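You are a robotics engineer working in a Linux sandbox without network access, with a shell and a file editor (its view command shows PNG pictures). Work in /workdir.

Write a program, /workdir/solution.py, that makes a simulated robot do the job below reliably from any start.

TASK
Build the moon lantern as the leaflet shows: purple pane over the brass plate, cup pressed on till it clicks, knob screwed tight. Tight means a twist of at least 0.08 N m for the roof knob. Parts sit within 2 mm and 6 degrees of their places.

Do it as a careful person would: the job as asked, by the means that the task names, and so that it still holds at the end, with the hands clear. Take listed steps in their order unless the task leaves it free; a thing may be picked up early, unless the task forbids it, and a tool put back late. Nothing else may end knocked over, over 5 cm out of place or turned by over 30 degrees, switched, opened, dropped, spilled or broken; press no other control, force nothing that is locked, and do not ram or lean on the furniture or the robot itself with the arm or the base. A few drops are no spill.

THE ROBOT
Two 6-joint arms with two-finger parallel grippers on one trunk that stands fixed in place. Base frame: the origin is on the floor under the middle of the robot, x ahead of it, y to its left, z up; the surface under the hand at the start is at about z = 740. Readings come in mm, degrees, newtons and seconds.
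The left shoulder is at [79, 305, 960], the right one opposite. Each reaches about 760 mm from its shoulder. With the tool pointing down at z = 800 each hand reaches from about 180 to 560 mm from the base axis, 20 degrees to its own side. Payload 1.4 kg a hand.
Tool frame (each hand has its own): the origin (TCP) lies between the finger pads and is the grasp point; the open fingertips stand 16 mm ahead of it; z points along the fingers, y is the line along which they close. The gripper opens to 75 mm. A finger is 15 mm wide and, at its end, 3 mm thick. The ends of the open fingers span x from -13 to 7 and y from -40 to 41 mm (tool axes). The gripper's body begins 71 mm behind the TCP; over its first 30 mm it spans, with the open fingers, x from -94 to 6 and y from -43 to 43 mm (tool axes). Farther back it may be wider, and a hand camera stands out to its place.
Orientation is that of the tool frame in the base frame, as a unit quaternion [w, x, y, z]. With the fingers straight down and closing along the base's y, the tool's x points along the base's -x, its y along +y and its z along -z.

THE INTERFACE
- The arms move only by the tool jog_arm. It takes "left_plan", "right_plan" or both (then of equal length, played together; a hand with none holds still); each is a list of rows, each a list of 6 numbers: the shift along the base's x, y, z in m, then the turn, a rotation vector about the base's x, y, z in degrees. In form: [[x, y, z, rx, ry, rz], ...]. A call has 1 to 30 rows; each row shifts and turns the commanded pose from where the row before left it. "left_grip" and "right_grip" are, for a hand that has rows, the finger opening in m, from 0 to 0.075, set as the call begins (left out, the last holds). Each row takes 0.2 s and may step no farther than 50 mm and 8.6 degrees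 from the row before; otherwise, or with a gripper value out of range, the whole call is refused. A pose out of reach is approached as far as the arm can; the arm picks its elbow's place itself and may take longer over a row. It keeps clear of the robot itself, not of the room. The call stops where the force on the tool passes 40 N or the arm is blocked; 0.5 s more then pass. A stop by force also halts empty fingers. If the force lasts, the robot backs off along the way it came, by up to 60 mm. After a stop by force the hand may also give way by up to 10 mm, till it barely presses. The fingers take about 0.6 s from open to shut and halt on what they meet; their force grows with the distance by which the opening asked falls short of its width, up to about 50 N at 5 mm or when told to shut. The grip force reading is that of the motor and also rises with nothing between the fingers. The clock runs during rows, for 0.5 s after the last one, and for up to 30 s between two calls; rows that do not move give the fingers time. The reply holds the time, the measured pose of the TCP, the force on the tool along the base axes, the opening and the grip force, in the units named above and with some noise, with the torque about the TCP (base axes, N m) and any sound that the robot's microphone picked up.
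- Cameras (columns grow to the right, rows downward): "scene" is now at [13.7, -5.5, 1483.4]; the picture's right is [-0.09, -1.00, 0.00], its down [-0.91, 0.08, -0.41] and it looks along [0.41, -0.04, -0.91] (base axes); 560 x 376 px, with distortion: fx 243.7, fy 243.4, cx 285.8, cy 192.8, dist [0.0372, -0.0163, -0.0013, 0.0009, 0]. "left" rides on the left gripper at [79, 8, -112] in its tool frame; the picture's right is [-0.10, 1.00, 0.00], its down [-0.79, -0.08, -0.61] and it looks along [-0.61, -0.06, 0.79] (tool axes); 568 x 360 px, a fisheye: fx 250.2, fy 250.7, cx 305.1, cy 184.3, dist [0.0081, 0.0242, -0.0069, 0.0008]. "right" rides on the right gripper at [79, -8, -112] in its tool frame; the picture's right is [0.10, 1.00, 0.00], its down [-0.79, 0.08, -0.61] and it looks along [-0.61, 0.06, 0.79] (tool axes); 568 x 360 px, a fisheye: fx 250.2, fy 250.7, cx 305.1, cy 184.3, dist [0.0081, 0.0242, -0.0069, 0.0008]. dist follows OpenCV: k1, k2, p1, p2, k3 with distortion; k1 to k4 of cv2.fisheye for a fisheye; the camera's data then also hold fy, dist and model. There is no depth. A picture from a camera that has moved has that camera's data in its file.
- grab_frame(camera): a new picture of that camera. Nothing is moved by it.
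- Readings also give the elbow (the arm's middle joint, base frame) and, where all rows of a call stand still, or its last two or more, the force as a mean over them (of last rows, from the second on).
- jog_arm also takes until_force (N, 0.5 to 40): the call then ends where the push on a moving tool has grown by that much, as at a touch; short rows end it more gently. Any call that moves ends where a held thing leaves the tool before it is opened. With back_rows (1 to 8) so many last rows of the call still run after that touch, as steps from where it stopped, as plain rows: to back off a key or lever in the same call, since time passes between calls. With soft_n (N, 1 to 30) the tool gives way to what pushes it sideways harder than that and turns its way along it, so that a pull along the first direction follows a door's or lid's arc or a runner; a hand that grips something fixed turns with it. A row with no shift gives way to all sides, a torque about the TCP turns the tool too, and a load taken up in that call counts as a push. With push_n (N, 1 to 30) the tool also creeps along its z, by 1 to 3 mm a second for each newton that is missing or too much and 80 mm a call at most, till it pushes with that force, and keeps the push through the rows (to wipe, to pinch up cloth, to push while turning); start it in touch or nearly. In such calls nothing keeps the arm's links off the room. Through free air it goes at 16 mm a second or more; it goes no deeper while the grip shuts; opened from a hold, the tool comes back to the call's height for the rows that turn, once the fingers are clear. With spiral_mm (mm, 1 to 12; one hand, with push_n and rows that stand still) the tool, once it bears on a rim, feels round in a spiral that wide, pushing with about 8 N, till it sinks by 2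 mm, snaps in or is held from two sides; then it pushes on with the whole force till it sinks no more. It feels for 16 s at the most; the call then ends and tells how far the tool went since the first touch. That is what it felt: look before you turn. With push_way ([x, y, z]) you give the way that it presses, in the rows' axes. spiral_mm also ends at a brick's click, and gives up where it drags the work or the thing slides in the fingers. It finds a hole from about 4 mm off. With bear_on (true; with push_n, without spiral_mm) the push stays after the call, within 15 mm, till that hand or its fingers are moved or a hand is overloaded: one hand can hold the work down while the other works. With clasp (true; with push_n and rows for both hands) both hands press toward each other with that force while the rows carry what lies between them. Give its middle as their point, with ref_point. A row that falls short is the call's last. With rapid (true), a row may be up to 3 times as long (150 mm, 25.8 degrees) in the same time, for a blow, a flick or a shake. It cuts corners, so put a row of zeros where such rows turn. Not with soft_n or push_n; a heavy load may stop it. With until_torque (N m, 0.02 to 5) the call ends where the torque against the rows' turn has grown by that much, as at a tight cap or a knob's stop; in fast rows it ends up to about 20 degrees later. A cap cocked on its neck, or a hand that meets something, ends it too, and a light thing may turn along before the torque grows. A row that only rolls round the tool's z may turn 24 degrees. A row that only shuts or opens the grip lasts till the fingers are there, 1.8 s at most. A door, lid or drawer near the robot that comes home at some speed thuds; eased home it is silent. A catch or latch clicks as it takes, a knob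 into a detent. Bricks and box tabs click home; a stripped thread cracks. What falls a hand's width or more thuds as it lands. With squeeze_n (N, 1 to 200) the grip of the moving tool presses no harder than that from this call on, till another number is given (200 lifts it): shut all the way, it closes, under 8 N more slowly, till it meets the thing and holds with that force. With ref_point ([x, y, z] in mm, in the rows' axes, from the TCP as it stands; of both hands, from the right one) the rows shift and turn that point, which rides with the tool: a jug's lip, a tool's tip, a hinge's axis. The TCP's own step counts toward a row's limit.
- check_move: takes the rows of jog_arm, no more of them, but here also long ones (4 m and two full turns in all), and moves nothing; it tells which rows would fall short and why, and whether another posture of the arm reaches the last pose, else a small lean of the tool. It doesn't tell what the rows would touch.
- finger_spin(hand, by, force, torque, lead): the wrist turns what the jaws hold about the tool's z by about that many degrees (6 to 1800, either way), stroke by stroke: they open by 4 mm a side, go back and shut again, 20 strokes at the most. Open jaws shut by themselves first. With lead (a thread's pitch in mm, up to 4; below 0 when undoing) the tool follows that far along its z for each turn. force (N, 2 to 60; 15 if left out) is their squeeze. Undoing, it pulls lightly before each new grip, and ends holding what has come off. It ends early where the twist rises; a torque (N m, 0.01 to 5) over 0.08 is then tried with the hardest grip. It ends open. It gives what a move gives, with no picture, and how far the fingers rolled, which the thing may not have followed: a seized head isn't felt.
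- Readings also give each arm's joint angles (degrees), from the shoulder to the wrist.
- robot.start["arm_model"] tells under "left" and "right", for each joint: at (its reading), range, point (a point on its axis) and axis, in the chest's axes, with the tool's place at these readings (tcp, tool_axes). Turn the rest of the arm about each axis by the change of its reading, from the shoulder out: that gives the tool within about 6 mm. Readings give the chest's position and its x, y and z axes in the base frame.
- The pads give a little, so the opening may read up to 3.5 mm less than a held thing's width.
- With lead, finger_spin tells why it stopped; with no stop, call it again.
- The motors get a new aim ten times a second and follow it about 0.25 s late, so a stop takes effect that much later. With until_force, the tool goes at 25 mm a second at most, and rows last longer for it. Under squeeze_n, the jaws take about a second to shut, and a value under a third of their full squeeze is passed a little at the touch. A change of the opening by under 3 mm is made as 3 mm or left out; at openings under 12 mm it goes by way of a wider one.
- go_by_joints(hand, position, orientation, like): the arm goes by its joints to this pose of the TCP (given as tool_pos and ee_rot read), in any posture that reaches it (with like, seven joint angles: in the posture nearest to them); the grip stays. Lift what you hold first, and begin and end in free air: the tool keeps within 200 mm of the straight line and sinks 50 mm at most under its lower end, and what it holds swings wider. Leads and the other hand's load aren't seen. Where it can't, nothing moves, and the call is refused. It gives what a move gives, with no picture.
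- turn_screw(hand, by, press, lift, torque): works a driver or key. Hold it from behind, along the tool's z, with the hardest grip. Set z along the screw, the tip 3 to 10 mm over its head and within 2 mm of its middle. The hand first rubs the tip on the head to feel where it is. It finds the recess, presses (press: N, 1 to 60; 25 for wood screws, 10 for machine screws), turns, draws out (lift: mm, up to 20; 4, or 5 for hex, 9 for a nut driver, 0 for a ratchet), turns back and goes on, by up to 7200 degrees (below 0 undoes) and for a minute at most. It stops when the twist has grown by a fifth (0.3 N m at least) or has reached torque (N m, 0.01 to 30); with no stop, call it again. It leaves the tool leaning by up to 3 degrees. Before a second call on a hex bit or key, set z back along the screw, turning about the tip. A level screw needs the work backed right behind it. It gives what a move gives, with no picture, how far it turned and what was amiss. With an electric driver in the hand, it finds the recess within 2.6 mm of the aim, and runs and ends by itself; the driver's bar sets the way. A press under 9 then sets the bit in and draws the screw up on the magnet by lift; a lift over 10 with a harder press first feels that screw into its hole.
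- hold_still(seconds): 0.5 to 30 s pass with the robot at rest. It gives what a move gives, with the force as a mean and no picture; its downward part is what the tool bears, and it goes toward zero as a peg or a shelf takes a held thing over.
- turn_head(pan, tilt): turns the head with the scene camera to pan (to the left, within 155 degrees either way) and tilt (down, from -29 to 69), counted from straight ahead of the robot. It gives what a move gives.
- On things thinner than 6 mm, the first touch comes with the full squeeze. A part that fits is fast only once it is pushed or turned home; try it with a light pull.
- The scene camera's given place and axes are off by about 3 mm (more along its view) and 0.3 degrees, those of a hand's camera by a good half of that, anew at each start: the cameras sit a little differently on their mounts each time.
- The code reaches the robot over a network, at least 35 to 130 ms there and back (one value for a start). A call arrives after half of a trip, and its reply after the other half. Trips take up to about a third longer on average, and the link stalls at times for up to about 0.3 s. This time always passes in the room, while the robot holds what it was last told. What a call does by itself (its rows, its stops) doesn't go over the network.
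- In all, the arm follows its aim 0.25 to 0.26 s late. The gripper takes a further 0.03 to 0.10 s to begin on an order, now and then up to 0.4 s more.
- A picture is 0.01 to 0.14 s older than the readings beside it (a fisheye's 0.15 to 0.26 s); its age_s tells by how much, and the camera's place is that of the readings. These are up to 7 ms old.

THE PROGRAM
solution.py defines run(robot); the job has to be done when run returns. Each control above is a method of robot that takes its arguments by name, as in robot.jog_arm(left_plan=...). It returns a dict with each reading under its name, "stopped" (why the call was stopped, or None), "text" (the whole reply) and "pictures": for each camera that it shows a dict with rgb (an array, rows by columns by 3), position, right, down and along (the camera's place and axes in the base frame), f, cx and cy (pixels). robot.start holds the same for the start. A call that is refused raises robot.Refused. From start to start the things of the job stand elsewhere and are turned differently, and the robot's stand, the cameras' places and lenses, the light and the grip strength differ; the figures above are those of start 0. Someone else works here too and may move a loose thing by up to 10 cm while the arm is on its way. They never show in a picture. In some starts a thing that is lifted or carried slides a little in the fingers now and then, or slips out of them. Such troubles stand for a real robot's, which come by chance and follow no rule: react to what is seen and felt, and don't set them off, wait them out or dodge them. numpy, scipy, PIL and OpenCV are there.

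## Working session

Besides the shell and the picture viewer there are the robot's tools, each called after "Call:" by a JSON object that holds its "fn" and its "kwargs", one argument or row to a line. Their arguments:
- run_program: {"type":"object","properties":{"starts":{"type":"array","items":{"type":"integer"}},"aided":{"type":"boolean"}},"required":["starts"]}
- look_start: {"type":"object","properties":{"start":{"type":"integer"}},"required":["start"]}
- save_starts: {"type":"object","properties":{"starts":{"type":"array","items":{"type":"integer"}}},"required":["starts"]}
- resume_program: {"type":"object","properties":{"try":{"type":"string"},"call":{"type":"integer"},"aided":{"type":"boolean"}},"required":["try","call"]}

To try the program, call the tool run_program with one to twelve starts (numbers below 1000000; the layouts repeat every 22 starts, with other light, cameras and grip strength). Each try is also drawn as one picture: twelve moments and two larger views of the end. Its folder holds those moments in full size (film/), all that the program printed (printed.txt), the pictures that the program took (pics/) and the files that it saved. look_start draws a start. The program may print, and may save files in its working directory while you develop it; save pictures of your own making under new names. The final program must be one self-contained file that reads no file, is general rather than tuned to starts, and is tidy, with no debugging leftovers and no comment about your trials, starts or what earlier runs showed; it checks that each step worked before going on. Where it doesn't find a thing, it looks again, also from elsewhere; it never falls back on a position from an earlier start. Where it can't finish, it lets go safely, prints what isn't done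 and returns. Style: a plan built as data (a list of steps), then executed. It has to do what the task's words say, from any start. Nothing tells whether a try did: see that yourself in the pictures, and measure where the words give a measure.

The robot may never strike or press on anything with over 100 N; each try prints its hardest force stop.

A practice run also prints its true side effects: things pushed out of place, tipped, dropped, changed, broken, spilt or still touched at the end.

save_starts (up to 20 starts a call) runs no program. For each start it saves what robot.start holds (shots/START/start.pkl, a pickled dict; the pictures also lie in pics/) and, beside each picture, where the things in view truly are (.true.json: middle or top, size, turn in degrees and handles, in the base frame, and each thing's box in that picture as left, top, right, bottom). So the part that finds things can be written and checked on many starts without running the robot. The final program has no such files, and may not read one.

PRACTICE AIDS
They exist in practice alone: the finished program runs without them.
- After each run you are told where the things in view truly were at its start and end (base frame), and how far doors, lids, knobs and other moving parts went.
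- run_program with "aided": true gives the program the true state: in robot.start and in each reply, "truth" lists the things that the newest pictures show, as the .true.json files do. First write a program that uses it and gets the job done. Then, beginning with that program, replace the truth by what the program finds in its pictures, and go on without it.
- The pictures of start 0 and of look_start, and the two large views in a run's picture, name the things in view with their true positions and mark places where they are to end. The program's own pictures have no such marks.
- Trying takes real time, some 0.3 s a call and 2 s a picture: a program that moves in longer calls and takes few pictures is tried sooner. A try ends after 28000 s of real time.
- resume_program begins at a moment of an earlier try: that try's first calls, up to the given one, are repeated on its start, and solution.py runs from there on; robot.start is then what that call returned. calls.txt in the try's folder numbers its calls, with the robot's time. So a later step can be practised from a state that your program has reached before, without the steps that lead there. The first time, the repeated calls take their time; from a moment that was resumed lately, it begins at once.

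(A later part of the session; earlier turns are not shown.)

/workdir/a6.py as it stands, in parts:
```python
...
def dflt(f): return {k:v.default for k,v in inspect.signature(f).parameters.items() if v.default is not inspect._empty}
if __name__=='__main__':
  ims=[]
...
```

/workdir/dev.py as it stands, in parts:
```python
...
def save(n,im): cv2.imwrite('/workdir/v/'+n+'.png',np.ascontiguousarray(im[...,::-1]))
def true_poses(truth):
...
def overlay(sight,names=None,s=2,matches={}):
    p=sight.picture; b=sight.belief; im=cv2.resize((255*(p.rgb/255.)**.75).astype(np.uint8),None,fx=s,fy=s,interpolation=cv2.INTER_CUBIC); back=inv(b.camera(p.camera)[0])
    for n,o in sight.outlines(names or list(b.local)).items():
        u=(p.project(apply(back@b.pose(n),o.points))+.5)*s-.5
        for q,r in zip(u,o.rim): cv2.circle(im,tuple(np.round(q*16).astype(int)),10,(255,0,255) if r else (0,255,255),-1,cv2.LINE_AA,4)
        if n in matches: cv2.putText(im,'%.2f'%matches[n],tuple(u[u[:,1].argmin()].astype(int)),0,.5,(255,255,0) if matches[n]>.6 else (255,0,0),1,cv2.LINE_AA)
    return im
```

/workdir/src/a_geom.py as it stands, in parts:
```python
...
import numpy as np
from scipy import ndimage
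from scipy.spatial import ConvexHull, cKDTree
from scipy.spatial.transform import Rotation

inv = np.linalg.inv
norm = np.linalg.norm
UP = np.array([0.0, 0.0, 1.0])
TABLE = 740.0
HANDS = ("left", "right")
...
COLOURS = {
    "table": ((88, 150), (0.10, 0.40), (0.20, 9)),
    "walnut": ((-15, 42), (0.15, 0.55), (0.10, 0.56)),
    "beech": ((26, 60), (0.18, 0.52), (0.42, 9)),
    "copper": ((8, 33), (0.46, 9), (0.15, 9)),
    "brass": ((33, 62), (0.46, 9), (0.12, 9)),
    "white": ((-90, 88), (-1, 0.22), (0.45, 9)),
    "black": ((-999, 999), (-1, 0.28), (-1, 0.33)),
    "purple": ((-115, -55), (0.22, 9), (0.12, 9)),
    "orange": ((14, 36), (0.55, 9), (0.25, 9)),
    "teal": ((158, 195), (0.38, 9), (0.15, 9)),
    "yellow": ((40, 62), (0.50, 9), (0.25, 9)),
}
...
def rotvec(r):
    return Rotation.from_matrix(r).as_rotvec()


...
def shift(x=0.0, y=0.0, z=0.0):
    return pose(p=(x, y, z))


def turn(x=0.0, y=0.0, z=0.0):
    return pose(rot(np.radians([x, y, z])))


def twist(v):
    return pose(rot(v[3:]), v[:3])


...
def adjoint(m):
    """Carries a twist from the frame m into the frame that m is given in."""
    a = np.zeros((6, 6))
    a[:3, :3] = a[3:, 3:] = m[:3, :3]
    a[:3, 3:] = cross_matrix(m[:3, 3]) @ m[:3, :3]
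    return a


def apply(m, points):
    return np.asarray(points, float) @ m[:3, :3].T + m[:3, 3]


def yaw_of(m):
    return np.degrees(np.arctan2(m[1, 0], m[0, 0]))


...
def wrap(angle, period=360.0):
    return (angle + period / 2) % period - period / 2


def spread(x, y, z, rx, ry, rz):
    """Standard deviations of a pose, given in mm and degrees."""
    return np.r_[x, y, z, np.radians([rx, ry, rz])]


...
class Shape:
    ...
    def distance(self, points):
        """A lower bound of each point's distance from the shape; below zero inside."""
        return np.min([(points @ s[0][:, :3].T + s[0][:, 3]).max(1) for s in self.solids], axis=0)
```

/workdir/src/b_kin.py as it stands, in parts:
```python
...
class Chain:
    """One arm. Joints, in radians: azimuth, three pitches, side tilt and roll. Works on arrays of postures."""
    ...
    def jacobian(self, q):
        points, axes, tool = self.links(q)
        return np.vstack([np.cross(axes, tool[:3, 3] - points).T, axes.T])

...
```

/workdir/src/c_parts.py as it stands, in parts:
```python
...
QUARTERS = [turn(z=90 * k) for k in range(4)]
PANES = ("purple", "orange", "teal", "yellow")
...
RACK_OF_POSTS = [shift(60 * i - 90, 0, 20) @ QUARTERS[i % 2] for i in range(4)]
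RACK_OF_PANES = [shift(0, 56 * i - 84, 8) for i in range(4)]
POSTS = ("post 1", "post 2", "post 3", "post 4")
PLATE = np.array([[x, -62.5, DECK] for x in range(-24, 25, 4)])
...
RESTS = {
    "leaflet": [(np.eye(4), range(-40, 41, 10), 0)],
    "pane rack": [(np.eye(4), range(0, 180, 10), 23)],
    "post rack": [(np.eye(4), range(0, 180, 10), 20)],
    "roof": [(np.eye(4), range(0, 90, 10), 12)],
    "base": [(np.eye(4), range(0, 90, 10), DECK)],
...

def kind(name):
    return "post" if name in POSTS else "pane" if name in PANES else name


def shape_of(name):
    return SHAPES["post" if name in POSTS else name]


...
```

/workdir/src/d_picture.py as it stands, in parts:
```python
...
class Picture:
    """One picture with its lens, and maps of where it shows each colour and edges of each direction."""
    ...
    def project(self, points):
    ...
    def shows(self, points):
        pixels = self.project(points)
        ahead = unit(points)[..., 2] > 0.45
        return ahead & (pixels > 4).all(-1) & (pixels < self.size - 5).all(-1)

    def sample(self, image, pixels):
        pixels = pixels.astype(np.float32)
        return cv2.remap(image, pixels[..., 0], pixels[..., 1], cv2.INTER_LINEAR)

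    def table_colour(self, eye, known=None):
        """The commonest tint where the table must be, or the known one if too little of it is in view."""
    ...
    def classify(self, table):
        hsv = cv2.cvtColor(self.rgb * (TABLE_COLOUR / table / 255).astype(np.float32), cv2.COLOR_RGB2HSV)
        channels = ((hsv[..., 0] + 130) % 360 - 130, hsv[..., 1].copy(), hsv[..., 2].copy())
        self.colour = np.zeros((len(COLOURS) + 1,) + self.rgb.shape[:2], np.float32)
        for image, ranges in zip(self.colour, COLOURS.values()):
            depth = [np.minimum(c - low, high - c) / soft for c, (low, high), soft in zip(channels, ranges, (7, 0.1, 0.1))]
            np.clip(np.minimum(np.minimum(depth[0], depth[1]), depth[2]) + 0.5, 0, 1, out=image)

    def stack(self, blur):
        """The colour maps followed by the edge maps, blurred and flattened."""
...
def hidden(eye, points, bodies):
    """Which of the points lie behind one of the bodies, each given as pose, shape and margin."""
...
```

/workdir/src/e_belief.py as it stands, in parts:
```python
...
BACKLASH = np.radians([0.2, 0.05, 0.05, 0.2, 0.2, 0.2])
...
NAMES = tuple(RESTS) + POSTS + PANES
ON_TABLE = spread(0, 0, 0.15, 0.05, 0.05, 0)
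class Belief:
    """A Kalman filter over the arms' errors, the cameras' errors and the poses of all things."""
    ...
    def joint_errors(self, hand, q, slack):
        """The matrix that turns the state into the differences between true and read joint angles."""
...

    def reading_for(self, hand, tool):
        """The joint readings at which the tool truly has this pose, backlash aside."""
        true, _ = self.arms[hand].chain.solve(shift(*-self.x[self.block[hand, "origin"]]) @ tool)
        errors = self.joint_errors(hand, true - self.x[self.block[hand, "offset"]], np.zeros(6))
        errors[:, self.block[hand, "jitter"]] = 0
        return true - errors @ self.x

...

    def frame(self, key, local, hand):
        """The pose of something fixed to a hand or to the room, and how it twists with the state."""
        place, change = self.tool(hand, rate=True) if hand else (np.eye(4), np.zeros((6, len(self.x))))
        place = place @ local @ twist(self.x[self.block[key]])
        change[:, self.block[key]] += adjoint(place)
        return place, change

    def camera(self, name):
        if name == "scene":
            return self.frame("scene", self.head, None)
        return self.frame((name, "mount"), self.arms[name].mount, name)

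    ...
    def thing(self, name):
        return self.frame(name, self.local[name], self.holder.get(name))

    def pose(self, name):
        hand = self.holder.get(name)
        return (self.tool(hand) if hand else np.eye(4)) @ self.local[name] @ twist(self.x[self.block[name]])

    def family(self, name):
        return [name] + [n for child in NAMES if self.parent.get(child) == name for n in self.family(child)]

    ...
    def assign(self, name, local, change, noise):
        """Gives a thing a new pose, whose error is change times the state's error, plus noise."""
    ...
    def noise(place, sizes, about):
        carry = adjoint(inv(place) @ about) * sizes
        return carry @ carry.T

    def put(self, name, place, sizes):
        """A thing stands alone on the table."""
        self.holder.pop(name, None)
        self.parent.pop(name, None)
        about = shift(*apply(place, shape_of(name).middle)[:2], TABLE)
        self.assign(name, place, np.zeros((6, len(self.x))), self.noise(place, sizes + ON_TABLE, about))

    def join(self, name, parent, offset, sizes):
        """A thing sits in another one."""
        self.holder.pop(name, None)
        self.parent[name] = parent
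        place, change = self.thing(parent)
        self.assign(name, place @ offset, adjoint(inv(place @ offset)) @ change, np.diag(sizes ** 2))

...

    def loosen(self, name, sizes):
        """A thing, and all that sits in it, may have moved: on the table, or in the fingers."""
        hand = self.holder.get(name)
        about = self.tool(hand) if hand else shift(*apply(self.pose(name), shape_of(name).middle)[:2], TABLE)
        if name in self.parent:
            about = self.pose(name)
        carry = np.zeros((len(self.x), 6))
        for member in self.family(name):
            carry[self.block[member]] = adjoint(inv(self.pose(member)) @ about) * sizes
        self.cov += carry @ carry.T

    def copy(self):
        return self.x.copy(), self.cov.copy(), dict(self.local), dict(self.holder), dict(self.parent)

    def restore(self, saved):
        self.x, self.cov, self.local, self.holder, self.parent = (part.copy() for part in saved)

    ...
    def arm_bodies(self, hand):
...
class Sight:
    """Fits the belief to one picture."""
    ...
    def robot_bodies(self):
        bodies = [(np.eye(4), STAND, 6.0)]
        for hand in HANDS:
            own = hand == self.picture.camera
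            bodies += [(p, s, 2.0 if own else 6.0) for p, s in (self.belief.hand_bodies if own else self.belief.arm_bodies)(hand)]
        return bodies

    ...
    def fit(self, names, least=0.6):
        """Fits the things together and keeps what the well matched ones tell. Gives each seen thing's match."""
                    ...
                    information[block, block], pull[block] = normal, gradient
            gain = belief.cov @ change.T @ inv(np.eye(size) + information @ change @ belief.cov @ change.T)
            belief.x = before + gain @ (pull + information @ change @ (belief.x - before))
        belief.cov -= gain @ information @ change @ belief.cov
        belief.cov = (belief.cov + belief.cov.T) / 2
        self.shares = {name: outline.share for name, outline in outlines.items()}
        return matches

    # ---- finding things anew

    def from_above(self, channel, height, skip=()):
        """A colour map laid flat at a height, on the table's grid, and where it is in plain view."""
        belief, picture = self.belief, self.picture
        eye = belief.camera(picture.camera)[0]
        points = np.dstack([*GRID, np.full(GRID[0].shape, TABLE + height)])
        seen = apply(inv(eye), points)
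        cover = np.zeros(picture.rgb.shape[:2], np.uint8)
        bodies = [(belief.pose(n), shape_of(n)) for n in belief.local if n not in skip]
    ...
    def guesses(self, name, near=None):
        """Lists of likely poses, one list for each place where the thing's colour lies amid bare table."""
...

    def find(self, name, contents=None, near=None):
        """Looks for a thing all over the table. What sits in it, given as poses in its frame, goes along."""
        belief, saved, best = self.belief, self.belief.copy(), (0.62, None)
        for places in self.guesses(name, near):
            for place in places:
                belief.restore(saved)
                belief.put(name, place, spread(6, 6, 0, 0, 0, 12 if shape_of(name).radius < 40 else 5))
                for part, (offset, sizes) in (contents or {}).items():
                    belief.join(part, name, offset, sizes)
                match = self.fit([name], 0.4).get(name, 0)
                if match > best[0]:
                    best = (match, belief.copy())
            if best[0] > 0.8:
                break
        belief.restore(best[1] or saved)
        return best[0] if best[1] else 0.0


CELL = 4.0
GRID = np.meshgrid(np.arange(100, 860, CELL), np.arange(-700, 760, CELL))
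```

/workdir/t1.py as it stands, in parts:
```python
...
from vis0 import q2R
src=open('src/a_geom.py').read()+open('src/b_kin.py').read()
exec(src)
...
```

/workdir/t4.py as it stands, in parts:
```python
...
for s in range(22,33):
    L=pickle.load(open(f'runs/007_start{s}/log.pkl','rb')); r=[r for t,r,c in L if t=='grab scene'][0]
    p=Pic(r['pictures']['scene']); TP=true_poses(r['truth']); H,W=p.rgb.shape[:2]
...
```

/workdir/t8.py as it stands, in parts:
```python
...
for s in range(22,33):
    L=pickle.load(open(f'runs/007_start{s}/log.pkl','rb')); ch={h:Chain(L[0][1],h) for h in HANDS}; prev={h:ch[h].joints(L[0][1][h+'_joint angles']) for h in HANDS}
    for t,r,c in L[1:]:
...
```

```bash
cd /workdir; python - <<'E'
s=open('src/a_geom.py').read()
for a,b in (('((88, 150), (0.10, 0.40), (0.20, 9))','((106, 150), (0.11, 0.40), (0.20, 9))'),('((-15, 42), (0.15, 0.55), (0.10, 0.56))','((-15, 42), (0.08, 0.56), (0.10, 0.56))'),
 ('((26, 60), (0.18, 0.52), (0.42, 9))','((32, 66), (0.16, 0.48), (0.32, 9))'),('((-90, 88), (-1, 0.22), (0.45, 9))','((-999, 106), (-1, 0.23), (0.45, 9))'),
 ('((-999, 999), (-1, 0.28), (-1, 0.33))','((-999, 999), (-1, 0.34), (-1, 0.31))'),('((33, 62), (0.46, 9), (0.12, 9))','((32, 68), (0.44, 9), (0.12, 9))'),('((14, 36), (0.55, 9), (0.25, 9))','((14, 38), (0.45, 9), (0.25, 9))'),('((40, 62), (0.50, 9), (0.25, 9))','((40, 66), (0.44, 9), (0.20, 9))')):
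    assert a in s,a; s=s.replace(a,b)
s+='''
    def skin(self, step):
        """Points about a step apart all over the surface."""
        grid = np.stack(np.meshgrid(*[np.linspace(a, b, int((b - a) / step) + 2) for a, b in self.box.T]), -1)
        points = [self.points[::max(1, int(step / 4))]]
        for planes, *_ in self.solids:
            near = grid.reshape(-1, 3)
            near = near[np.abs((near @ planes[:, :3].T + planes[:, 3]).max(1)) < step / 2]
            for _ in range(3):
                depth = near @ planes[:, :3].T + planes[:, 3]
                near = near - planes[depth.argmax(1), :3] * depth.max(1)[:, None]
            points.append(near)
        points = np.vstack(self.corners + points)
        return points[np.unique(np.floor(points / (0.8 * step)), axis=0, return_index=True)[1]]
'''
open('src/a_geom.py','w').write(s)
s=open('src/e_belief.py').read()
a=s.index('    def reading_for'); b=s.index('    def frame(')
s=s[:a]+'''    def posture(self, hand):
        """The true joint angles."""
        arm = self.arms[hand]
        return arm.q - BACKLASH * arm.slack + self.joint_errors(hand, arm.q, arm.slack) @ self.x

    def solve(self, hand, tool):
        """The true joint angles for true tool poses, and how many degrees they keep from the limits."""
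        chain = self.arms[hand].chain
        true, room = chain.solve(shift(*-self.x[self.block[hand, "origin"]]) @ tool)
        return true, np.minimum(room + 3, chain.room(true - self.x[self.block[hand, "offset"]]))

    def reading_for(self, hand, true, slack):
        return true + BACKLASH * slack - self.joint_errors(hand, true - self.x[self.block[hand, "offset"]], slack) @ self.x

    def arm_moved(self, hand, by):
        """Errors that belong to one posture fade as the arm leaves it."""
        jitter = 0.95 * np.exp(-np.abs(by) / 0.01 - norm(by) / 0.05)
        for key, kept in (("drift", np.full(6, np.exp(-norm(by) / 0.8))), ("jitter", jitter)):
            block = self.block[hand, key]
            self.x[block] *= kept
            self.cov[block] *= kept[:, None]
            self.cov[:, block] *= kept
            self.cov[block, block] += np.diag(self.sizes[block] ** 2 * (1 - kept ** 2))

'''+s[b:]
s=s.replace('''    def loosen(self''','''    def set_down(self, name, place):
        """A held thing comes to rest on the table, in this pose or nearly."""
        about = shift(*apply(place, shape_of(name).middle)[:2], TABLE)
        level = np.array([1, 1, 0, 0, 0, 1])[:, None] * (adjoint(inv(about)) @ self.thing(name)[1])
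        self.holder.pop(name)
        self.assign(name, place, adjoint(inv(place) @ about) @ level, self.noise(place, spread(3, 3, 0, 0, 0, 3) + ON_TABLE, about))

    def forget(self, name):
        for known in (self.local, self.holder, self.parent):
            known.pop(name, None)

    def loosen(self''')
s=s.replace('''    # ---- finding things anew
''','''    def tint(self, colour, points, skip):
        """How much of a colour those of the points show that are in view, and how many these are."""
        belief, picture = self.belief, self.picture
        eye = belief.camera(picture.camera)[0]
        bodies = self.robot_bodies() + [(belief.pose(n), shape_of(n), 1.0) for n in belief.local if n not in skip]
        points = apply(inv(eye), points)[~hidden(eye[:3, 3], points, bodies)]
        pixels = picture.project(points[picture.shows(points)])
        if not len(pixels):
            return 0.0, 0
        return float(picture.sample(picture.colour[list(COLOURS).index(colour)], pixels[None]).mean()), len(pixels)

    # ---- finding things anew
''')
open('src/e_belief.py','w').write(s)
E
cat > src/f_arm.py <<'E'


# ---------------------------------------------------------------- driving an arm

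class Trouble(Exception):
    """Something did not go as planned."""


LAG = np.radians([0.3, 1.15, 1.05, 1.0, 0.55, 0.8])  # friction keeps each joint this far behind its command
STILL = np.radians([0.04, 0.04, 0.05, 0.06, 0.06, 0.15])


class Arm:
    """Sends joint paths as rows, leading each joint by its friction, and keeps the readings."""

    def __init__(self, robot, hand):
        self.robot, self.hand, self.chain = robot, hand, Chain(robot.start, hand)
        self.belief, self.q, self.slack, self.lag = None, None, np.zeros(6), LAG.copy()
        self.read(robot.start)
        self.aim = self.q.copy()
        self.mount = inv(self.chain.tool(self.q)) @ Picture(hand, robot.start["pictures"][hand]).told

    def read(self, reply):
        q = self.chain.joints(reply[self.hand + "_joint angles"])
        rate = self.chain.jacobian(q)[:3]
        miss = reply[self.hand + "_tool_pos"] - self.chain.tool(q)[:3, 3]
        q = q + rate.T @ np.linalg.solve(rate @ rate.T + 200 ** 2 * np.eye(3), miss)
        if self.belief:
            self.slack = np.clip(self.slack + (q - self.q) / np.radians(0.25), -1, 1)
            self.belief.arm_moved(self.hand, q - self.q)
        self.q, self.width, self.reply = q, reply[self.hand + "_width"], reply

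    def send(self, aims, pace=1.0, rest=0, grip=None, **options):
        """Leads the command through the given postures. Gives the last reply."""
        path = [self.aim]
        for aim in aims:
            tools = self.chain.tool(np.linspace(path[-1], aim, 9))
            way = norm(np.diff(tools[:, :3, 3], axis=0), axis=1).max()
            angle = np.degrees(norm(np.diff(tools[:, :3, :3], axis=0), axis=(1, 2)).max() / np.sqrt(2))
            path += list(np.linspace(path[-1], aim, 1 + int(np.ceil(8 * max(way / 45, angle / 8) / pace - 1e-3)))[1:])
        path += [path[-1]] * rest
        tools = self.chain.tool(np.array(path))
        rows = [[*(b[:3, 3] - a[:3, 3]) / 1000, *np.degrees(rotvec(b[:3, :3] @ a[:3, :3].T))] for a, b in zip(tools, tools[1:])]
        if grip is not None:
            options[self.hand + "_grip"] = grip / 1000
        for first in range(0, len(rows), 30):
            self.read(self.robot.jog_arm(**{self.hand + "_plan": rows[first:first + 30]}, **options))
            self.aim = path[min(first + 30, len(rows))]
            if self.reply["stopped"]:
                self.aim = self.q.copy()
                break
        return self.reply

    def follow(self, postures, free=True, **options):
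        """Moves through true postures. In free air, what is left over corrects the record of the command."""
        belief, start = self.belief, self.q
        aims, true, here, slack, lead = [], belief.posture(self.hand), self.q, self.slack, self.aim - self.q
        for goal in postures:
            moving = np.abs(goal - true) > STILL
            slack = np.where(moving, np.sign(goal - true), slack)
            true = np.where(moving, goal, true)
            wanted = np.where(moving, self.lag * slack, lead)
            if np.abs(wanted - lead).max() > 0.01:
                aims.append(here + 0.2 * lead + 0.8 * wanted)
            here, lead = np.where(moving, belief.reading_for(self.hand, goal, slack), here), wanted
            aims.append(here + lead)
        options.setdefault("rest", 1)
        reply = self.send(aims, **options)
        if reply["stopped"] or np.abs(self.q - here).max() > 0.09 and free:
            self.aim = self.q.copy()
            raise Trouble(f"the {self.hand} arm was held up ({reply['stopped']})")
        if free:
            moved, excess = np.abs(here - start) > 0.008, self.aim - self.q - self.lag * slack
            self.lag = np.clip(self.lag + 0.12 * moved * excess * slack, LAG / 3, LAG * 2)
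            self.aim = self.q + np.clip(self.aim - self.q - 0.6 * moved * excess, -self.lag, self.lag)
        return reply

    def grip(self, width, **options):
        return self.send([], rest=1, grip=width, **options)
E
cat > src/g_plan.py <<'E'


# ---------------------------------------------------------------- room to move

FINGER_SKIN = [(side, shape.skin(8)) for side, shape in FINGERS]
PALM_SKIN, CAMERA_SKIN = PALM.skin(16), CAMERA.skin(16)
SKINS = {name: shape_of(name).skin(10) for name in NAMES if name in PANES + POSTS or name[-4:] not in ("rack", "flet")}
FAR = 30.0
LIFTS = np.radians([[0, -a, b, a - b - c, 0, 0] for a, b, c in
                    ((0, 0, 0), (7, 0, 3), (14, 3, 5), (22, 8, 6), (32, 16, 6), (44, 28, 4), (20, 22, -10), (30, 5, 20))])


class Room:
    """The room that an arm has among the things, with its fingers at some width and perhaps with a load."""

    def __init__(self, belief, hand, width, load=None, skip=(), extra=None, other=True):
        self.belief, self.hand, self.chain = belief, hand, belief.arms[hand].chain
        places = {name: belief.pose(name) for name in belief.local} | (extra or {})
        self.bodies = [(np.eye(4), STAND)] + [(p, shape_of(n)) for n, p in places.items() if n not in skip]
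        if other:
            self.bodies += belief.arm_bodies(HANDS[hand == "left"])
        self.backs = [inv(place) for place, _ in self.bodies]
        parts = [(skin + [0, side * width / 2, 0], 0) for side, skin in FINGER_SKIN]
        parts += [(PALM_SKIN, 4), (apply(belief.arms[hand].mount, CAMERA_SKIN), 4)] + ([(load, 0)] if load is not None else [])
        self.skin = np.vstack([points for points, _ in parts])
        self.margin = np.concatenate([np.full(len(points), margin) for points, margin in parts] + [np.full(12, 50)])

    def clearance(self, postures):
        joints, _, tools = self.chain.links(postures)
        links = [joints[:, k] + share * (joints[:, k + 1] - joints[:, k])
                 for k, count in ((2, 9), (3, 3)) for share in np.linspace(0, 1, count)]
        points = np.concatenate([self.skin @ tools[:, :3, :3].swapaxes(1, 2) + tools[:, None, :3, 3], np.stack(links, 1)], 1)
        least = np.minimum((points[..., 2] - self.margin).min(1) - TABLE, FAR)
        low, high = points.min(1) - FAR - 20, points.max(1) + FAR + 20
        for (place, shape), back in zip(self.bodies, self.backs):
            corners = apply(place, np.vstack(shape.corners))
            near = np.flatnonzero(((corners.min(0) < high) & (corners.max(0) > low)).all(1))
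            if len(near):
                local = apply(back, points[near])
                rows, columns = np.nonzero((np.abs(local - shape.middle) - (shape.box[1] - shape.middle)).max(2) < FAR + self.margin)
                np.minimum.at(least, near[rows], shape.distance(local[rows, columns]) - self.margin[columns])
        return least

    def path(self, start, goal, want=22.0):
        """A short way by straight joint moves that keeps clear of everything, and by how much it misses that."""
        ends = self.clearance(np.array([start, goal]))
        tips = self.chain.tool(np.array([start, goal]))[:, :3, 3]
        known = {}

        def shortfall(a, b):
            key = a.tobytes() + b.tobytes()
            if key not in known:
                postures = np.linspace(a, b, 2 + int(np.abs(b - a) @ [18, 18, 14, 9, 7, 5]))
                gone = norm(self.chain.tool(postures)[:, None, :3, 3] - tips, axis=2)
                need = np.minimum(want, (ends - 2 + 0.15 * gone).min(1))
                known[key] = max(0, (need - self.clearance(postures)).max()) + 100 * (self.chain.room(b) < 2 and b is not goal)
            return known[key]

        ways = [[start] + [start + a] * bool(a.any()) + [goal + b] * bool(b.any()) + [goal] for a in LIFTS for b in LIFTS]
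        ways.sort(key=lambda way: norm(np.diff(way, axis=0) * [2, 2, 1.5, 1, 0.5, 0.3], axis=1).sum())
        best = (np.inf, None)
        for way in ways:
            miss = 0
            for a, b in sorted(zip(way, way[1:]), key=lambda leg: norm(leg[1] - leg[0])):
                miss = max(miss, shortfall(a, b))
                if miss >= best[0]:
                    break
            best = min(best, (miss, way[1:]), key=lambda option: option[0])
            if best[0] == 0:
                break
        return best[1], best[0]


# ---------------------------------------------------------------- grasps

class Grip:
    """How a kind of thing is held: its width there, the fingers' room at each side, and the tool poses in its frame."""

    def __init__(self, width, gap, points, turns, leans, lift, entry, squeeze=200):
        self.width, self.gap, self.lift, self.entry, self.squeeze = width, gap, lift, entry, squeeze
        options = [(point @ turn(z=a) @ turn(y=180 - lean), cost + ((lean - 12) / 25) ** 2)
                   for point, cost in points for a in turns for lean in leans]
        self.poses, self.costs = np.array([o[0] for o in options]), np.array([o[1] for o in options])


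ROUND, SQUARE, LEANS = range(0, 360, 15), range(0, 360, 90), (-12, 0, 10, 20, 30, 40, 50)
GRIPS = {
    "base": Grip(6, 12, [(shift(z=DECK + 18), 0)], ROUND, (0,), 0, 0),
    "cup": Grip(44, 14, [(shift(z=19), 0), (shift(z=22), 0.3)], ROUND, LEANS, 15, 6),
    "candle": Grip(36.5, 14, [(shift(z=36), 0)], ROUND, LEANS, 15, 17),
    "post": Grip(20, 9, [(shift(z=z), (z - 58) / 30) for z in (58, 72, 88)], SQUARE, LEANS, 26, 12),
    "pane": Grip(4, 11, [(shift(z=z), abs(z - 82) / 20) for z in (76, 82, 88)], (0, 180), LEANS, 30, 100),
    "crown": Grip(30, 11, [(quarter @ shift(0, -45, z), (z - 18) / 6) for quarter in QUARTERS for z in (18, 20)], (0, 180), LEANS, 15, 10),
    "roof": Grip(27.7, 12, [(shift(z=z), (z - 52) / 10) for z in (52, 55)], SQUARE, LEANS, 15, 10),
    "knob": Grip(28, 12, [(shift(z=z), 0) for z in (15, 20)], ROUND, (0, 45, 55, 65, 90, -45, -55, -65), 15, 10),
}


def raised(poses, height):
    return poses + pose(np.zeros((3, 3)), height * UP) * [[1], [1], [1], [0]]


def backing(name, grasp):
    """How far a tool has to draw back for its fingertips to be clear of the thing."""
    points = apply(inv(grasp), SKINS[name])
    return float(26 - points[(points[:, 0] > -30) & (points[:, 0] < 16), 2].min())


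def strain(belief, hand, *tools):
    """A cost for postures near the arm's limits, infinite beyond them."""
    total = 0
    for tool in tools:
        q, room = belief.solve(hand, tool)
        reach = np.hypot(tool[..., 0, 3] + 30, np.minimum(np.abs(tool[..., 1, 3]), 60))
        total = np.maximum(total, np.where((room > 2) & (reach > 225), 6 / np.maximum(room, 2) + (q[..., 4] / 0.8) ** 2, np.inf))
    return total


def squeeze_cost(clearance):
    return np.where(clearance > 1.5, 3 / np.maximum(clearance, 1.5), np.inf)


def pick_costs(belief, name, hand, place=None, lift=None, near=True):
    """The cost of each grasp of a thing where it is."""
    grip, place = GRIPS[kind(name)], belief.pose(name) if place is None else place
    tools = place @ grip.poses
    costs = grip.costs + strain(belief, hand, tools, raised(tools, grip.lift if lift is None else lift), tools @ shift(z=-45))
    costs[np.abs(tools[:, 2, 1]) > 0.2] = np.inf
    able = np.flatnonzero(np.isfinite(costs))
    if len(able) and near:
        room = Room(belief, hand, grip.width + 2 * grip.gap, extra={name: place}, other=False)
        clear = [room.clearance(belief.solve(hand, tools[able] @ shift(z=-back))[0]) for back in (0, 30)]
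        costs[able] += squeeze_cost(np.minimum(*clear))
    return costs


def best_transfer(belief, name, goals, entry, extra=0.0, hands=HANDS):
    """The cheapest way to take a thing and put it into one of the goals: cost, hand, grasp and the goal's number."""
    grip, options = GRIPS[kind(name)], []
    for hand in hands:
        costs = pick_costs(belief, name, hand)
        able = np.flatnonzero(np.isfinite(costs))
        tools = goals[:, None] @ grip.poses[able]
        total = costs[able] + strain(belief, hand, tools, raised(tools, entry + 14), tools @ shift(z=-40)) + np.reshape(extra, (-1, 1))
        for flat in np.argsort(total, axis=None)[:150]:
            goal, grasp = np.unravel_index(flat, total.shape)
            options.append((total[goal, grasp], hand, grip.poses[able[grasp]], goal))
    best = (np.inf, None, None, None)
    for cost, hand, grasp, goal in sorted(options, key=lambda option: option[0]):
        if cost + 0.6 >= best[0]:
            break
        room = Room(belief, hand, grip.width + 10, extra={name: goals[goal]}, other=False)
        tool = goals[goal] @ grasp
        cost += squeeze_cost(room.clearance(belief.solve(hand, np.array([tool, tool @ shift(z=-30)]))[0]).min())
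        if cost < best[0]:
            best = (cost, hand, grasp, goal)
    return best
E
python -c "
from dev import *
print([len(s) for _,s in FINGER_SKIN],len(PALM_SKIN),len(CAMERA_SKIN),{k:len(v) for k,v in SKINS.items()},{k:len(g.poses) for k,g in GRIPS.items()}); print(FINGER_SKIN[0][1][FINGER_SKIN[0][1][:,2]>8])"
```

```text
[190, 234] 294 56 {'roof': 430, 'base': 557, 'crown': 415, 'cup': 84, 'candle': 141, 'knob': 56, 'post 1': 201, 'post 2': 201, 'post 3': 201, 'post 4': 201, 'purple': 210, 'orange': 210, 'teal': 210, 'yellow': 210} {'base': 24, 'cup': 336, 'candle': 168, 'post': 84, 'pane': 42, 'crown': 112, 'roof': 56, 'knob': 384}
[[-9.1   4.65  9.1 ]
 [-1.11  0.    8.1 ]
 [-4.    3.   16.  ]
 [ 6.    0.    8.1 ]
 [ 6.    3.   16.  ]]
```

```bash
cd /workdir; df -h . | tail -1; python - <<'E'
s=open('src/e_belief.py').read()
a=s.index('    def find(self'); b=s.index('CELL = 4.0')
s=s[:a]+'''    def find(self, name, contents=(), near=None):
        """Looks for a thing all over the table. What sits in it, given as arguments for join, goes along."""
        belief, saved, best = self.belief, self.belief.copy(), (0.62, None)
        before = belief.pose(name) if name in belief.local else None
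        for places in self.guesses(name, near):
            for place in places:
                if before is not None and name in SYMMETRY:
                    turned_by = yaw_of(place) - yaw_of(before)
                    place = place @ turn(z=wrap(turned_by, SYMMETRY[name]) - turned_by)
                belief.restore(saved)
                belief.put(name, place, spread(6, 6, 0, 0, 0, 12 if shape_of(name).radius < 40 else 5))
                for content in contents:
                    belief.join(*content)
                match = self.fit([name], 0.4).get(name, 0)
                if match > best[0]:
                    best = (match, belief.copy())
            if best[0] > 0.8:
                break
        belief.restore(best[1] or saved)
        return best[0] if best[1] else 0.0


'''+s[b:]
s=s.replace('''    def forget(self''','''    def relabel(self, name, by):
        """The same thing in the same spot, with its frame turned to another of its like sides."""
        change = np.zeros((6, len(self.x)))
        change[:, self.block[name]] = adjoint(inv(by))
        self.assign(name, self.local[name] @ twist(self.x[self.block[name]]) @ by, change, 0)

    def forget(self''')
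open('src/e_belief.py','w').write(s)
s=open('src/c_parts.py').read()
s=s.replace('''

def kind(''','''SYMMETRY = {"pane rack": 180, "post rack": 180, "roof": 90, "base": 90, "crown": 90}
PLAY = {  # how far a thing may be from its place in another one
    "post": spread(0.4, 0.4, 0.1, 0.2, 0.2, 1.5), "pane": spread(0.4, 0.3, 0.3, 0.3, 0.2, 0.4),
    "racked pane": spread(1.5, 1, 0.1, 2.5, 0.1, 0.7), "cup": spread(0.3, 0.3, 0.3, 0.3, 0.3, 0),
    "candle": spread(0.6, 0.6, 0.5, 0.3, 0.3, 0), "crown": spread(0.7, 0.7, 0.3, 0.2, 0.2, 0.7),
    "roof": spread(0.5, 0.5, 0.5, 0.2, 0.2, 0.7), "knob": spread(0.3, 0.3, 1, 0.5, 0.5, 0),
}


def kind(''')
s=s.replace("RACK_OF_PANES = [shift(0, 56 * i - 84, 8) for i in range(4)]","RACK_OF_PANES = [shift(0, 56 * i - 84, 8) for i in range(4)]")
open('src/c_parts.py','w').write(s)
s=open('src/a_geom.py').read()
s=s.replace("from scipy import ndimage\nfrom scipy.spatial import ConvexHull, cKDTree\n","from scipy.optimize import linear_sum_assignment\nfrom scipy.spatial import ConvexHull\n")
open('src/a_geom.py','w').write(s)
E
cat > src/h_eyes.py <<'E'


# ---------------------------------------------------------------- looking

class Eyes:
    """Takes pictures and keeps the belief true to them."""

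    def __init__(self, robot, belief):
        self.robot, self.belief = robot, belief
        self.tables, self.table, self.plate = {}, None, np.zeros(4)

    def sight(self, camera):
        picture = Picture(camera, self.robot.grab_frame(camera=camera)["pictures"][camera])
        if camera == "scene":
            self.belief.head = picture.told
        self.tables[camera] = picture.table_colour(self.belief.camera(camera)[0], self.tables.get(camera))
        picture.classify(self.tables[camera])
        return Sight(self.belief, picture)

    def look(self, camera, within=1e4):
        """Fits all that lies near a camera to a new picture. Gives the sight, with each seen thing's match."""
        belief, sight = self.belief, self.sight(camera)
        eye = belief.camera(camera)[0][:3, 3]
        names = [n for n in belief.local if n != "leaflet" and norm(belief.pose(n)[:3, 3] - eye) < within]
        sight.matches = sight.fit(names)
        if sight.matches.get("base", 0) > 0.6:
            self.find_plate(sight)
        return sight

    def map_table(self, sight):
        """The table's top, as the distance of each cell of the grid from its rim."""
        bare = (sight.from_above(0, 0)[0] > 0.5).astype(np.uint8)
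        _, labels, sizes, _ = cv2.connectedComponentsWithStats(cv2.morphologyEx(bare, cv2.MORPH_OPEN, np.ones((3, 3))))
        cells = np.argwhere(labels == 1 + sizes[1:, -1].argmax())[:, ::-1]
        top = cv2.fillConvexPoly(np.zeros_like(bare), cv2.convexHull(cells.astype(np.int32)), 1)
        self.table = CELL * cv2.distanceTransform(np.pad(top, 1), cv2.DIST_L2, 5)[1:-1, 1:-1]

    def discover(self, sight, name):
        """Finds a thing that is not known yet, and what a rack holds."""
        belief = self.belief
        contents = {"post rack": [(post, name, place, PLAY["post"]) for post, place in zip(POSTS, RACK_OF_POSTS)],
                    "pane rack": [(pane, name, place, PLAY["racked pane"]) for pane, place in zip(PANES, RACK_OF_PANES)]}
        if not sight.find(name, contents.get(name, ())):
            return
        if name == "base":
            self.find_plate(sight)
        if name == "pane rack":
            face = np.array([[x, 0, z] for x in range(-32, 33, 8) for z in range(40, 95, 6)])
            tints = [[sight.tint(colour, apply(belief.pose(slot), face), [slot])[0] for slot in PANES] for colour in PANES]
            for pane, slot in zip(PANES, linear_sum_assignment(tints, maximize=True)[1]):
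                belief.join(pane, name, RACK_OF_PANES[slot], PLAY["racked pane"])
        if name == "post rack" and belief.pose(name)[1, 0] > 0:
            belief.relabel(name, turn(z=180))
            for content in contents[name]:
                belief.join(*content)
        if name in contents:
            sight.fit(belief.family(name))

    def find_plate(self, sight):
        """Keeps the base's frame turned to the side on which the pictures so far have shown most brass."""
        base = self.belief.pose("base")
        self.plate += [sight.tint("brass", apply(base @ quarter, PLATE), ["base"])[0] for quarter in QUARTERS]
        side = int(self.plate.argmax())
        if side:
            self.belief.relabel("base", QUARTERS[side])
            self.plate = np.roll(self.plate, -side)
E
cat > t5.py <<'E'
from dev import *
class R:
    def __init__(s,L): s.start=L[0][1]
    def grab_frame(s,camera): return s.r
def go(f,show=False):
    L=pickle.load(open(f,'rb')); rb=R(L); arms={h:Arm(rb,h) for h in HANDS}; b=Belief(arms); ims=[]; TP={}; E=Eyes(rb,b)
    for a in arms.values(): a.belief=b
    for t,r,c in L: TP={**true_poses(r.get('truth',[])),**TP}
    for t,r,c in L[1:]:
        if t[:2]=='go': arms[t[3:]].read(r)
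        if t[:4]!='grab': continue
        cam=t[5:]; t0=time.process_time(); rb.r=r
        if cam=='scene':
            S=E.sight(cam); E.map_table(S)
            for n in RESTS: E.discover(S,n)
            sv=b.copy(); m=S.fit(list(b.local)); b.restore(sv)
        else: S=E.look(cam); m=S.matches
        if show or cam=='scene': print(cam,'%.1fs'%(time.process_time()-t0),' '.join('%s %.2f'%(n.replace('post ','p').replace('pane ','g')[:5],v) for n,v in m.items()))
        if show: ims.append(overlay(S,matches=m,s=1.4)[:500,:780])
    print('  err',{n[:6]:np.round(apply(b.pose(n),shape_of(n).middle)-apply(TP[n],shape_of(n).middle))[:2].astype(int).tolist() for n in b.local if n in TP and n not in POSTS[1:]+PANES[1:]}, 'knob dir',np.degrees(np.arccos(b.pose('knob')[:3,2]@TP['knob'][:3,2])).round() if 'knob' in b.local else None,'base yaw',wrap(yaw_of(b.pose('base'))-yaw_of(TP['base'])).round(1),E.plate.round(1),'edge',GRID[0][175,(E.table[175]>0).argmax()],[n for n in NAMES if n not in b.local])
    if show: save('a',np.vstack([np.hstack(ims[i:i+2]) for i in(0,2,4)]))
    return b,E,TP
if __name__=='__main__':
    out={}
    for s in sys.argv[1:]:
        print(s,end=' '); b,E,TP=go(f'runs/007_start{s}/log.pkl',len(sys.argv)==2); out[s]=({n:b.pose(n) for n in b.local},dict(b.parent),E.table)
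    if len(out)>5: pickle.dump(out,open('t5.pkl','wb'))
E
python t5.py 22
```

```text
/dev/vda        252G  1.9G   80G   3% /
22 scene 5.2s grack 0.74 purpl 0.96 orang 0.90 teal 0.95 yello 0.95 prack 0.85 p1 0.94 p2 0.98 p3 0.94 p4 0.92 roof 0.93 base 0.83 crown 0.97 cup 0.92 candl 0.88 knob 0.91
left 0.5s grack 0.81 prack 0.81 p1 0.97 p2 0.96 p3 0.95 p4 0.89 roof 0.86 base 0.77 crown 0.81 knob 0.74
left 0.3s prack 0.93 p1 0.96 p2 0.95 p3 0.94 p4 0.91 base 0.65 knob 0.75
left 0.4s grack 0.76 purpl 0.93 orang 0.88 teal 0.91 yello 0.87 prack 0.96 p4 0.96 roof 0.88 base 0.76 cup 0.88 knob 0.69
right 0.4s grack 0.94 purpl 0.93 teal 0.92 yello 0.94 prack 0.68 p3 0.84 p4 0.92 roof 0.91 base 0.87 crown 0.76 knob 0.42
right 0.2s grack 0.79 teal 0.93 prack 0.62 roof 0.86 base 0.77 knob 0.62
right 0.4s prack 0.69 p1 0.78 p2 0.83 p3 0.88 p4 0.86 base 0.88 crown 0.80 candl 0.88 knob 0.51
  err {'pane r': [-5, -2], 'purple': [-5, -2], 'post r': [-3, 0], 'post 1': [-3, 0], 'roof': [-4, -1], 'base': [-4, -1], 'crown': [-4, 0], 'cup': [-5, -1], 'candle': [-4, 0], 'knob': [-3, -7]} knob dir 138.0 base yaw -0.4 [6.8 0.  0.  0. ] edge 192.0 ['leaflet']
```

View /workdir/v/a.png

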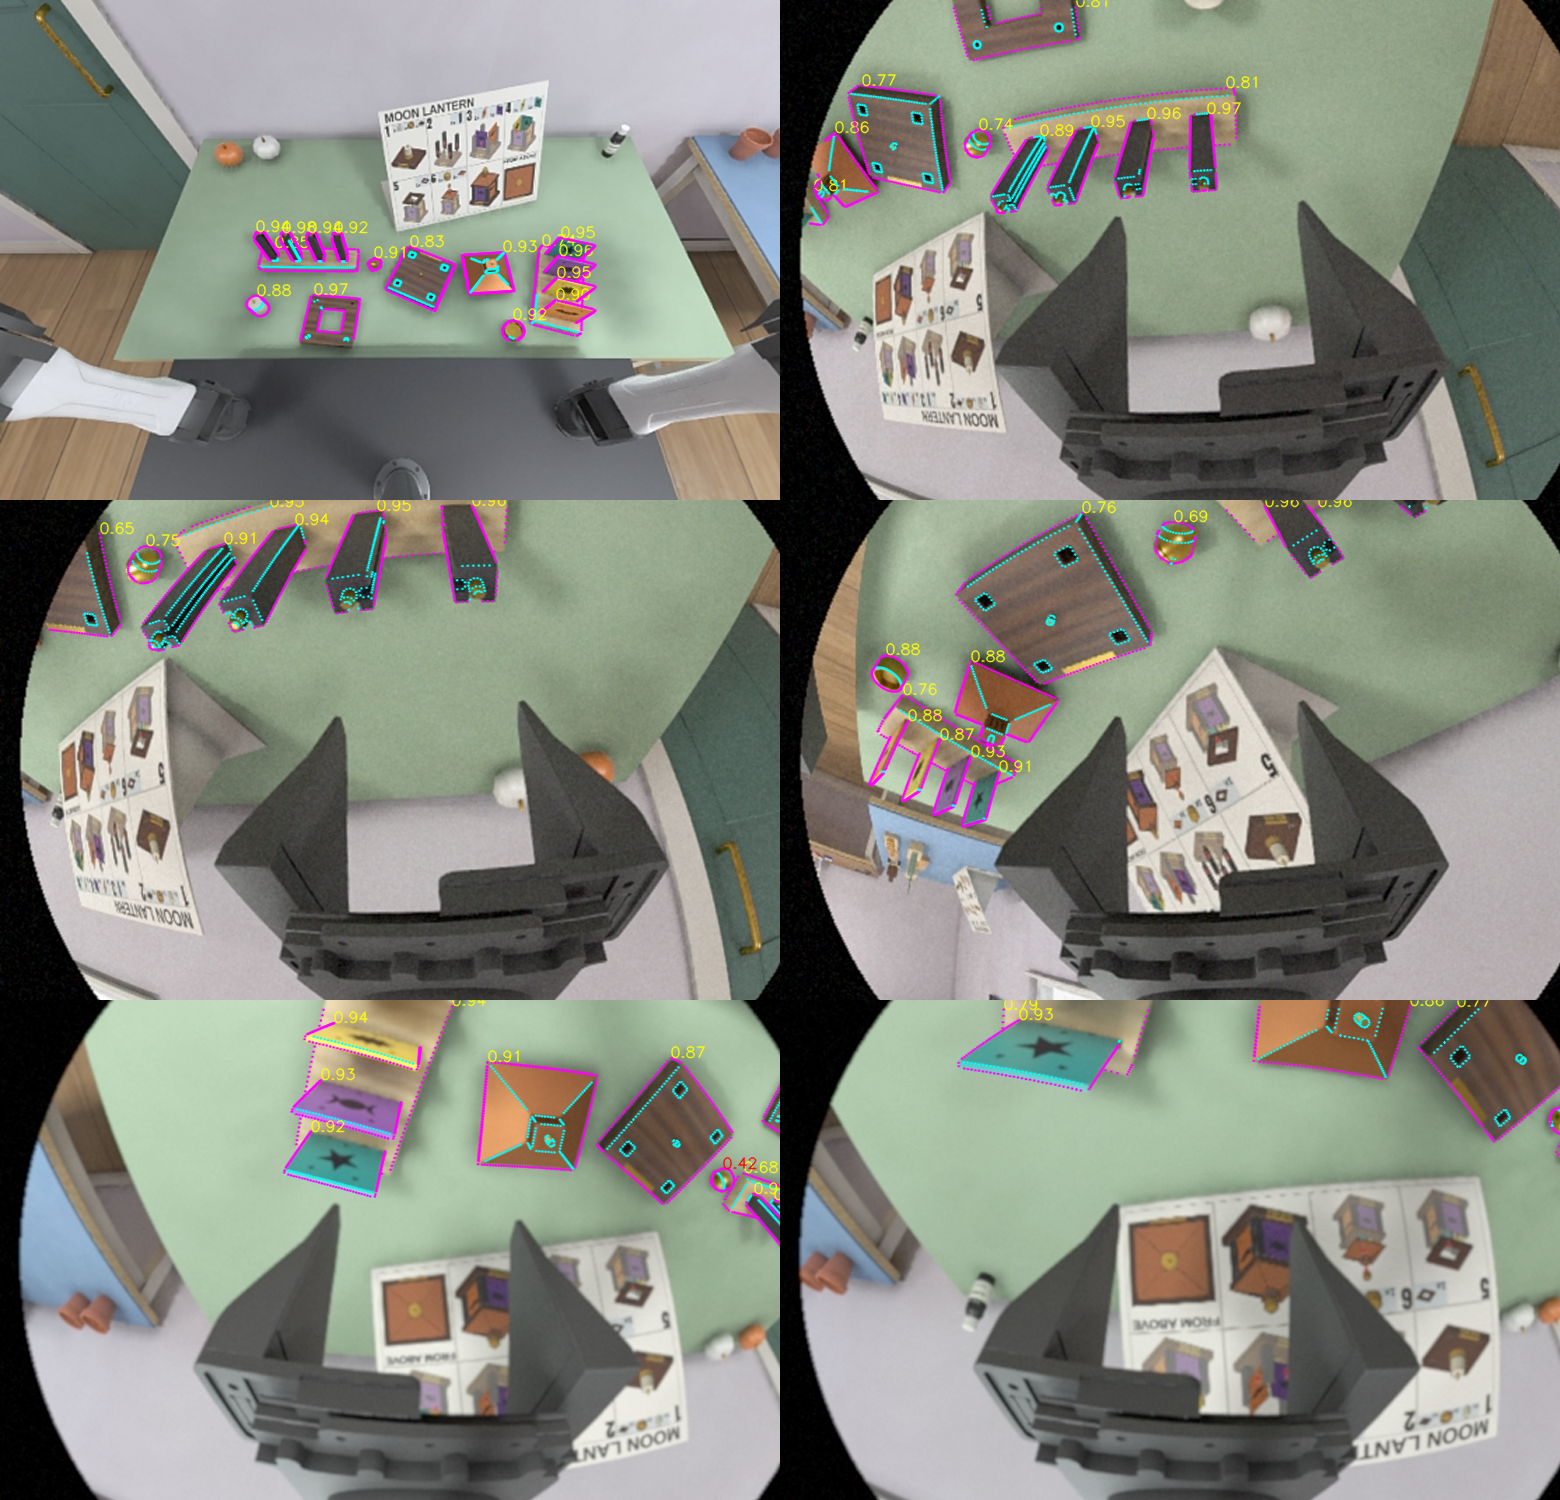

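```bash
cd /workdir; cat > t10.py <<'E'
from t5 import *
from scipy.optimize import least_squares
ims=[];VS=[]
for s in range(22,33):
    L=pickle.load(open(f'runs/007_start{s}/log.pkl','rb')); rb=R(L); arms={h:Arm(rb,h) for h in HANDS}; b=Belief(arms); E=Eyes(rb,b)
    for a in arms.values(): a.belief=b
    for t,r,c in L[1:]:
        if t[:2]=='go': arms[t[3:]].read(r)
        if t=='grab scene': rb.r=r; break
    S=E.sight('scene'); t0=time.time(); g=next(S.guesses('leaflet')); best=(-1,)
    for P in g[:3]:
        b.put('leaflet',P,spread(20,20,0,0,0,5)); m=S.fit(['leaflet'],.2)
        if m['leaflet']>best[0]: best=(m['leaflet'],b.copy())
    b.restore(best[1]); print(s,len(g),g[0][:2,3],round(yaw_of(g[0])),round(best[0],2),b.pose('leaflet')[:2,3],round(yaw_of(b.pose('leaflet'))),round(time.time()-t0,1))
    ims.append(overlay(S,s=1.5)[10:300,220:640])
save('a',np.vstack([np.hstack(ims[i:i+3]) for i in (0,3,6)]))
E
python t10.py
```

```text
22 5 [616.  32.] 0 0.39 [ 651.7  -172.21] 14 0.5
23 5 [660.   8.] 0 0.39 [683.16  17.69] 0 0.5
24 2 [ 856. -316.] 0 0.22 [ 852.66 -315.18] 0 0.4Traceback (most recent call last):
  File "/workdir/t10.py", line 13, in <module>
    if m['leaflet']>best[0]: best=(m['leaflet'],b.copy())
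       ~^^^^^^^^^^^
KeyError: 'leaflet'
```

```bash
cd /workdir; cat > t11.py <<'E'
exec(open('t10.py').read().split("    S=E.sight")[0]+"""    S=E.sight('scene'); w,pl=S.from_above(5,0); t,_=S.from_above(0,0); ims.append((np.dstack([w,t,pl*.3])*255).astype(np.uint8).transpose(1,0,2)[::-1,::-1])
save('a',np.vstack([np.hstack(ims[i:i+3]) for i in (0,3,6)]))""")
E
python t11.py
```

```text
(no output)
```

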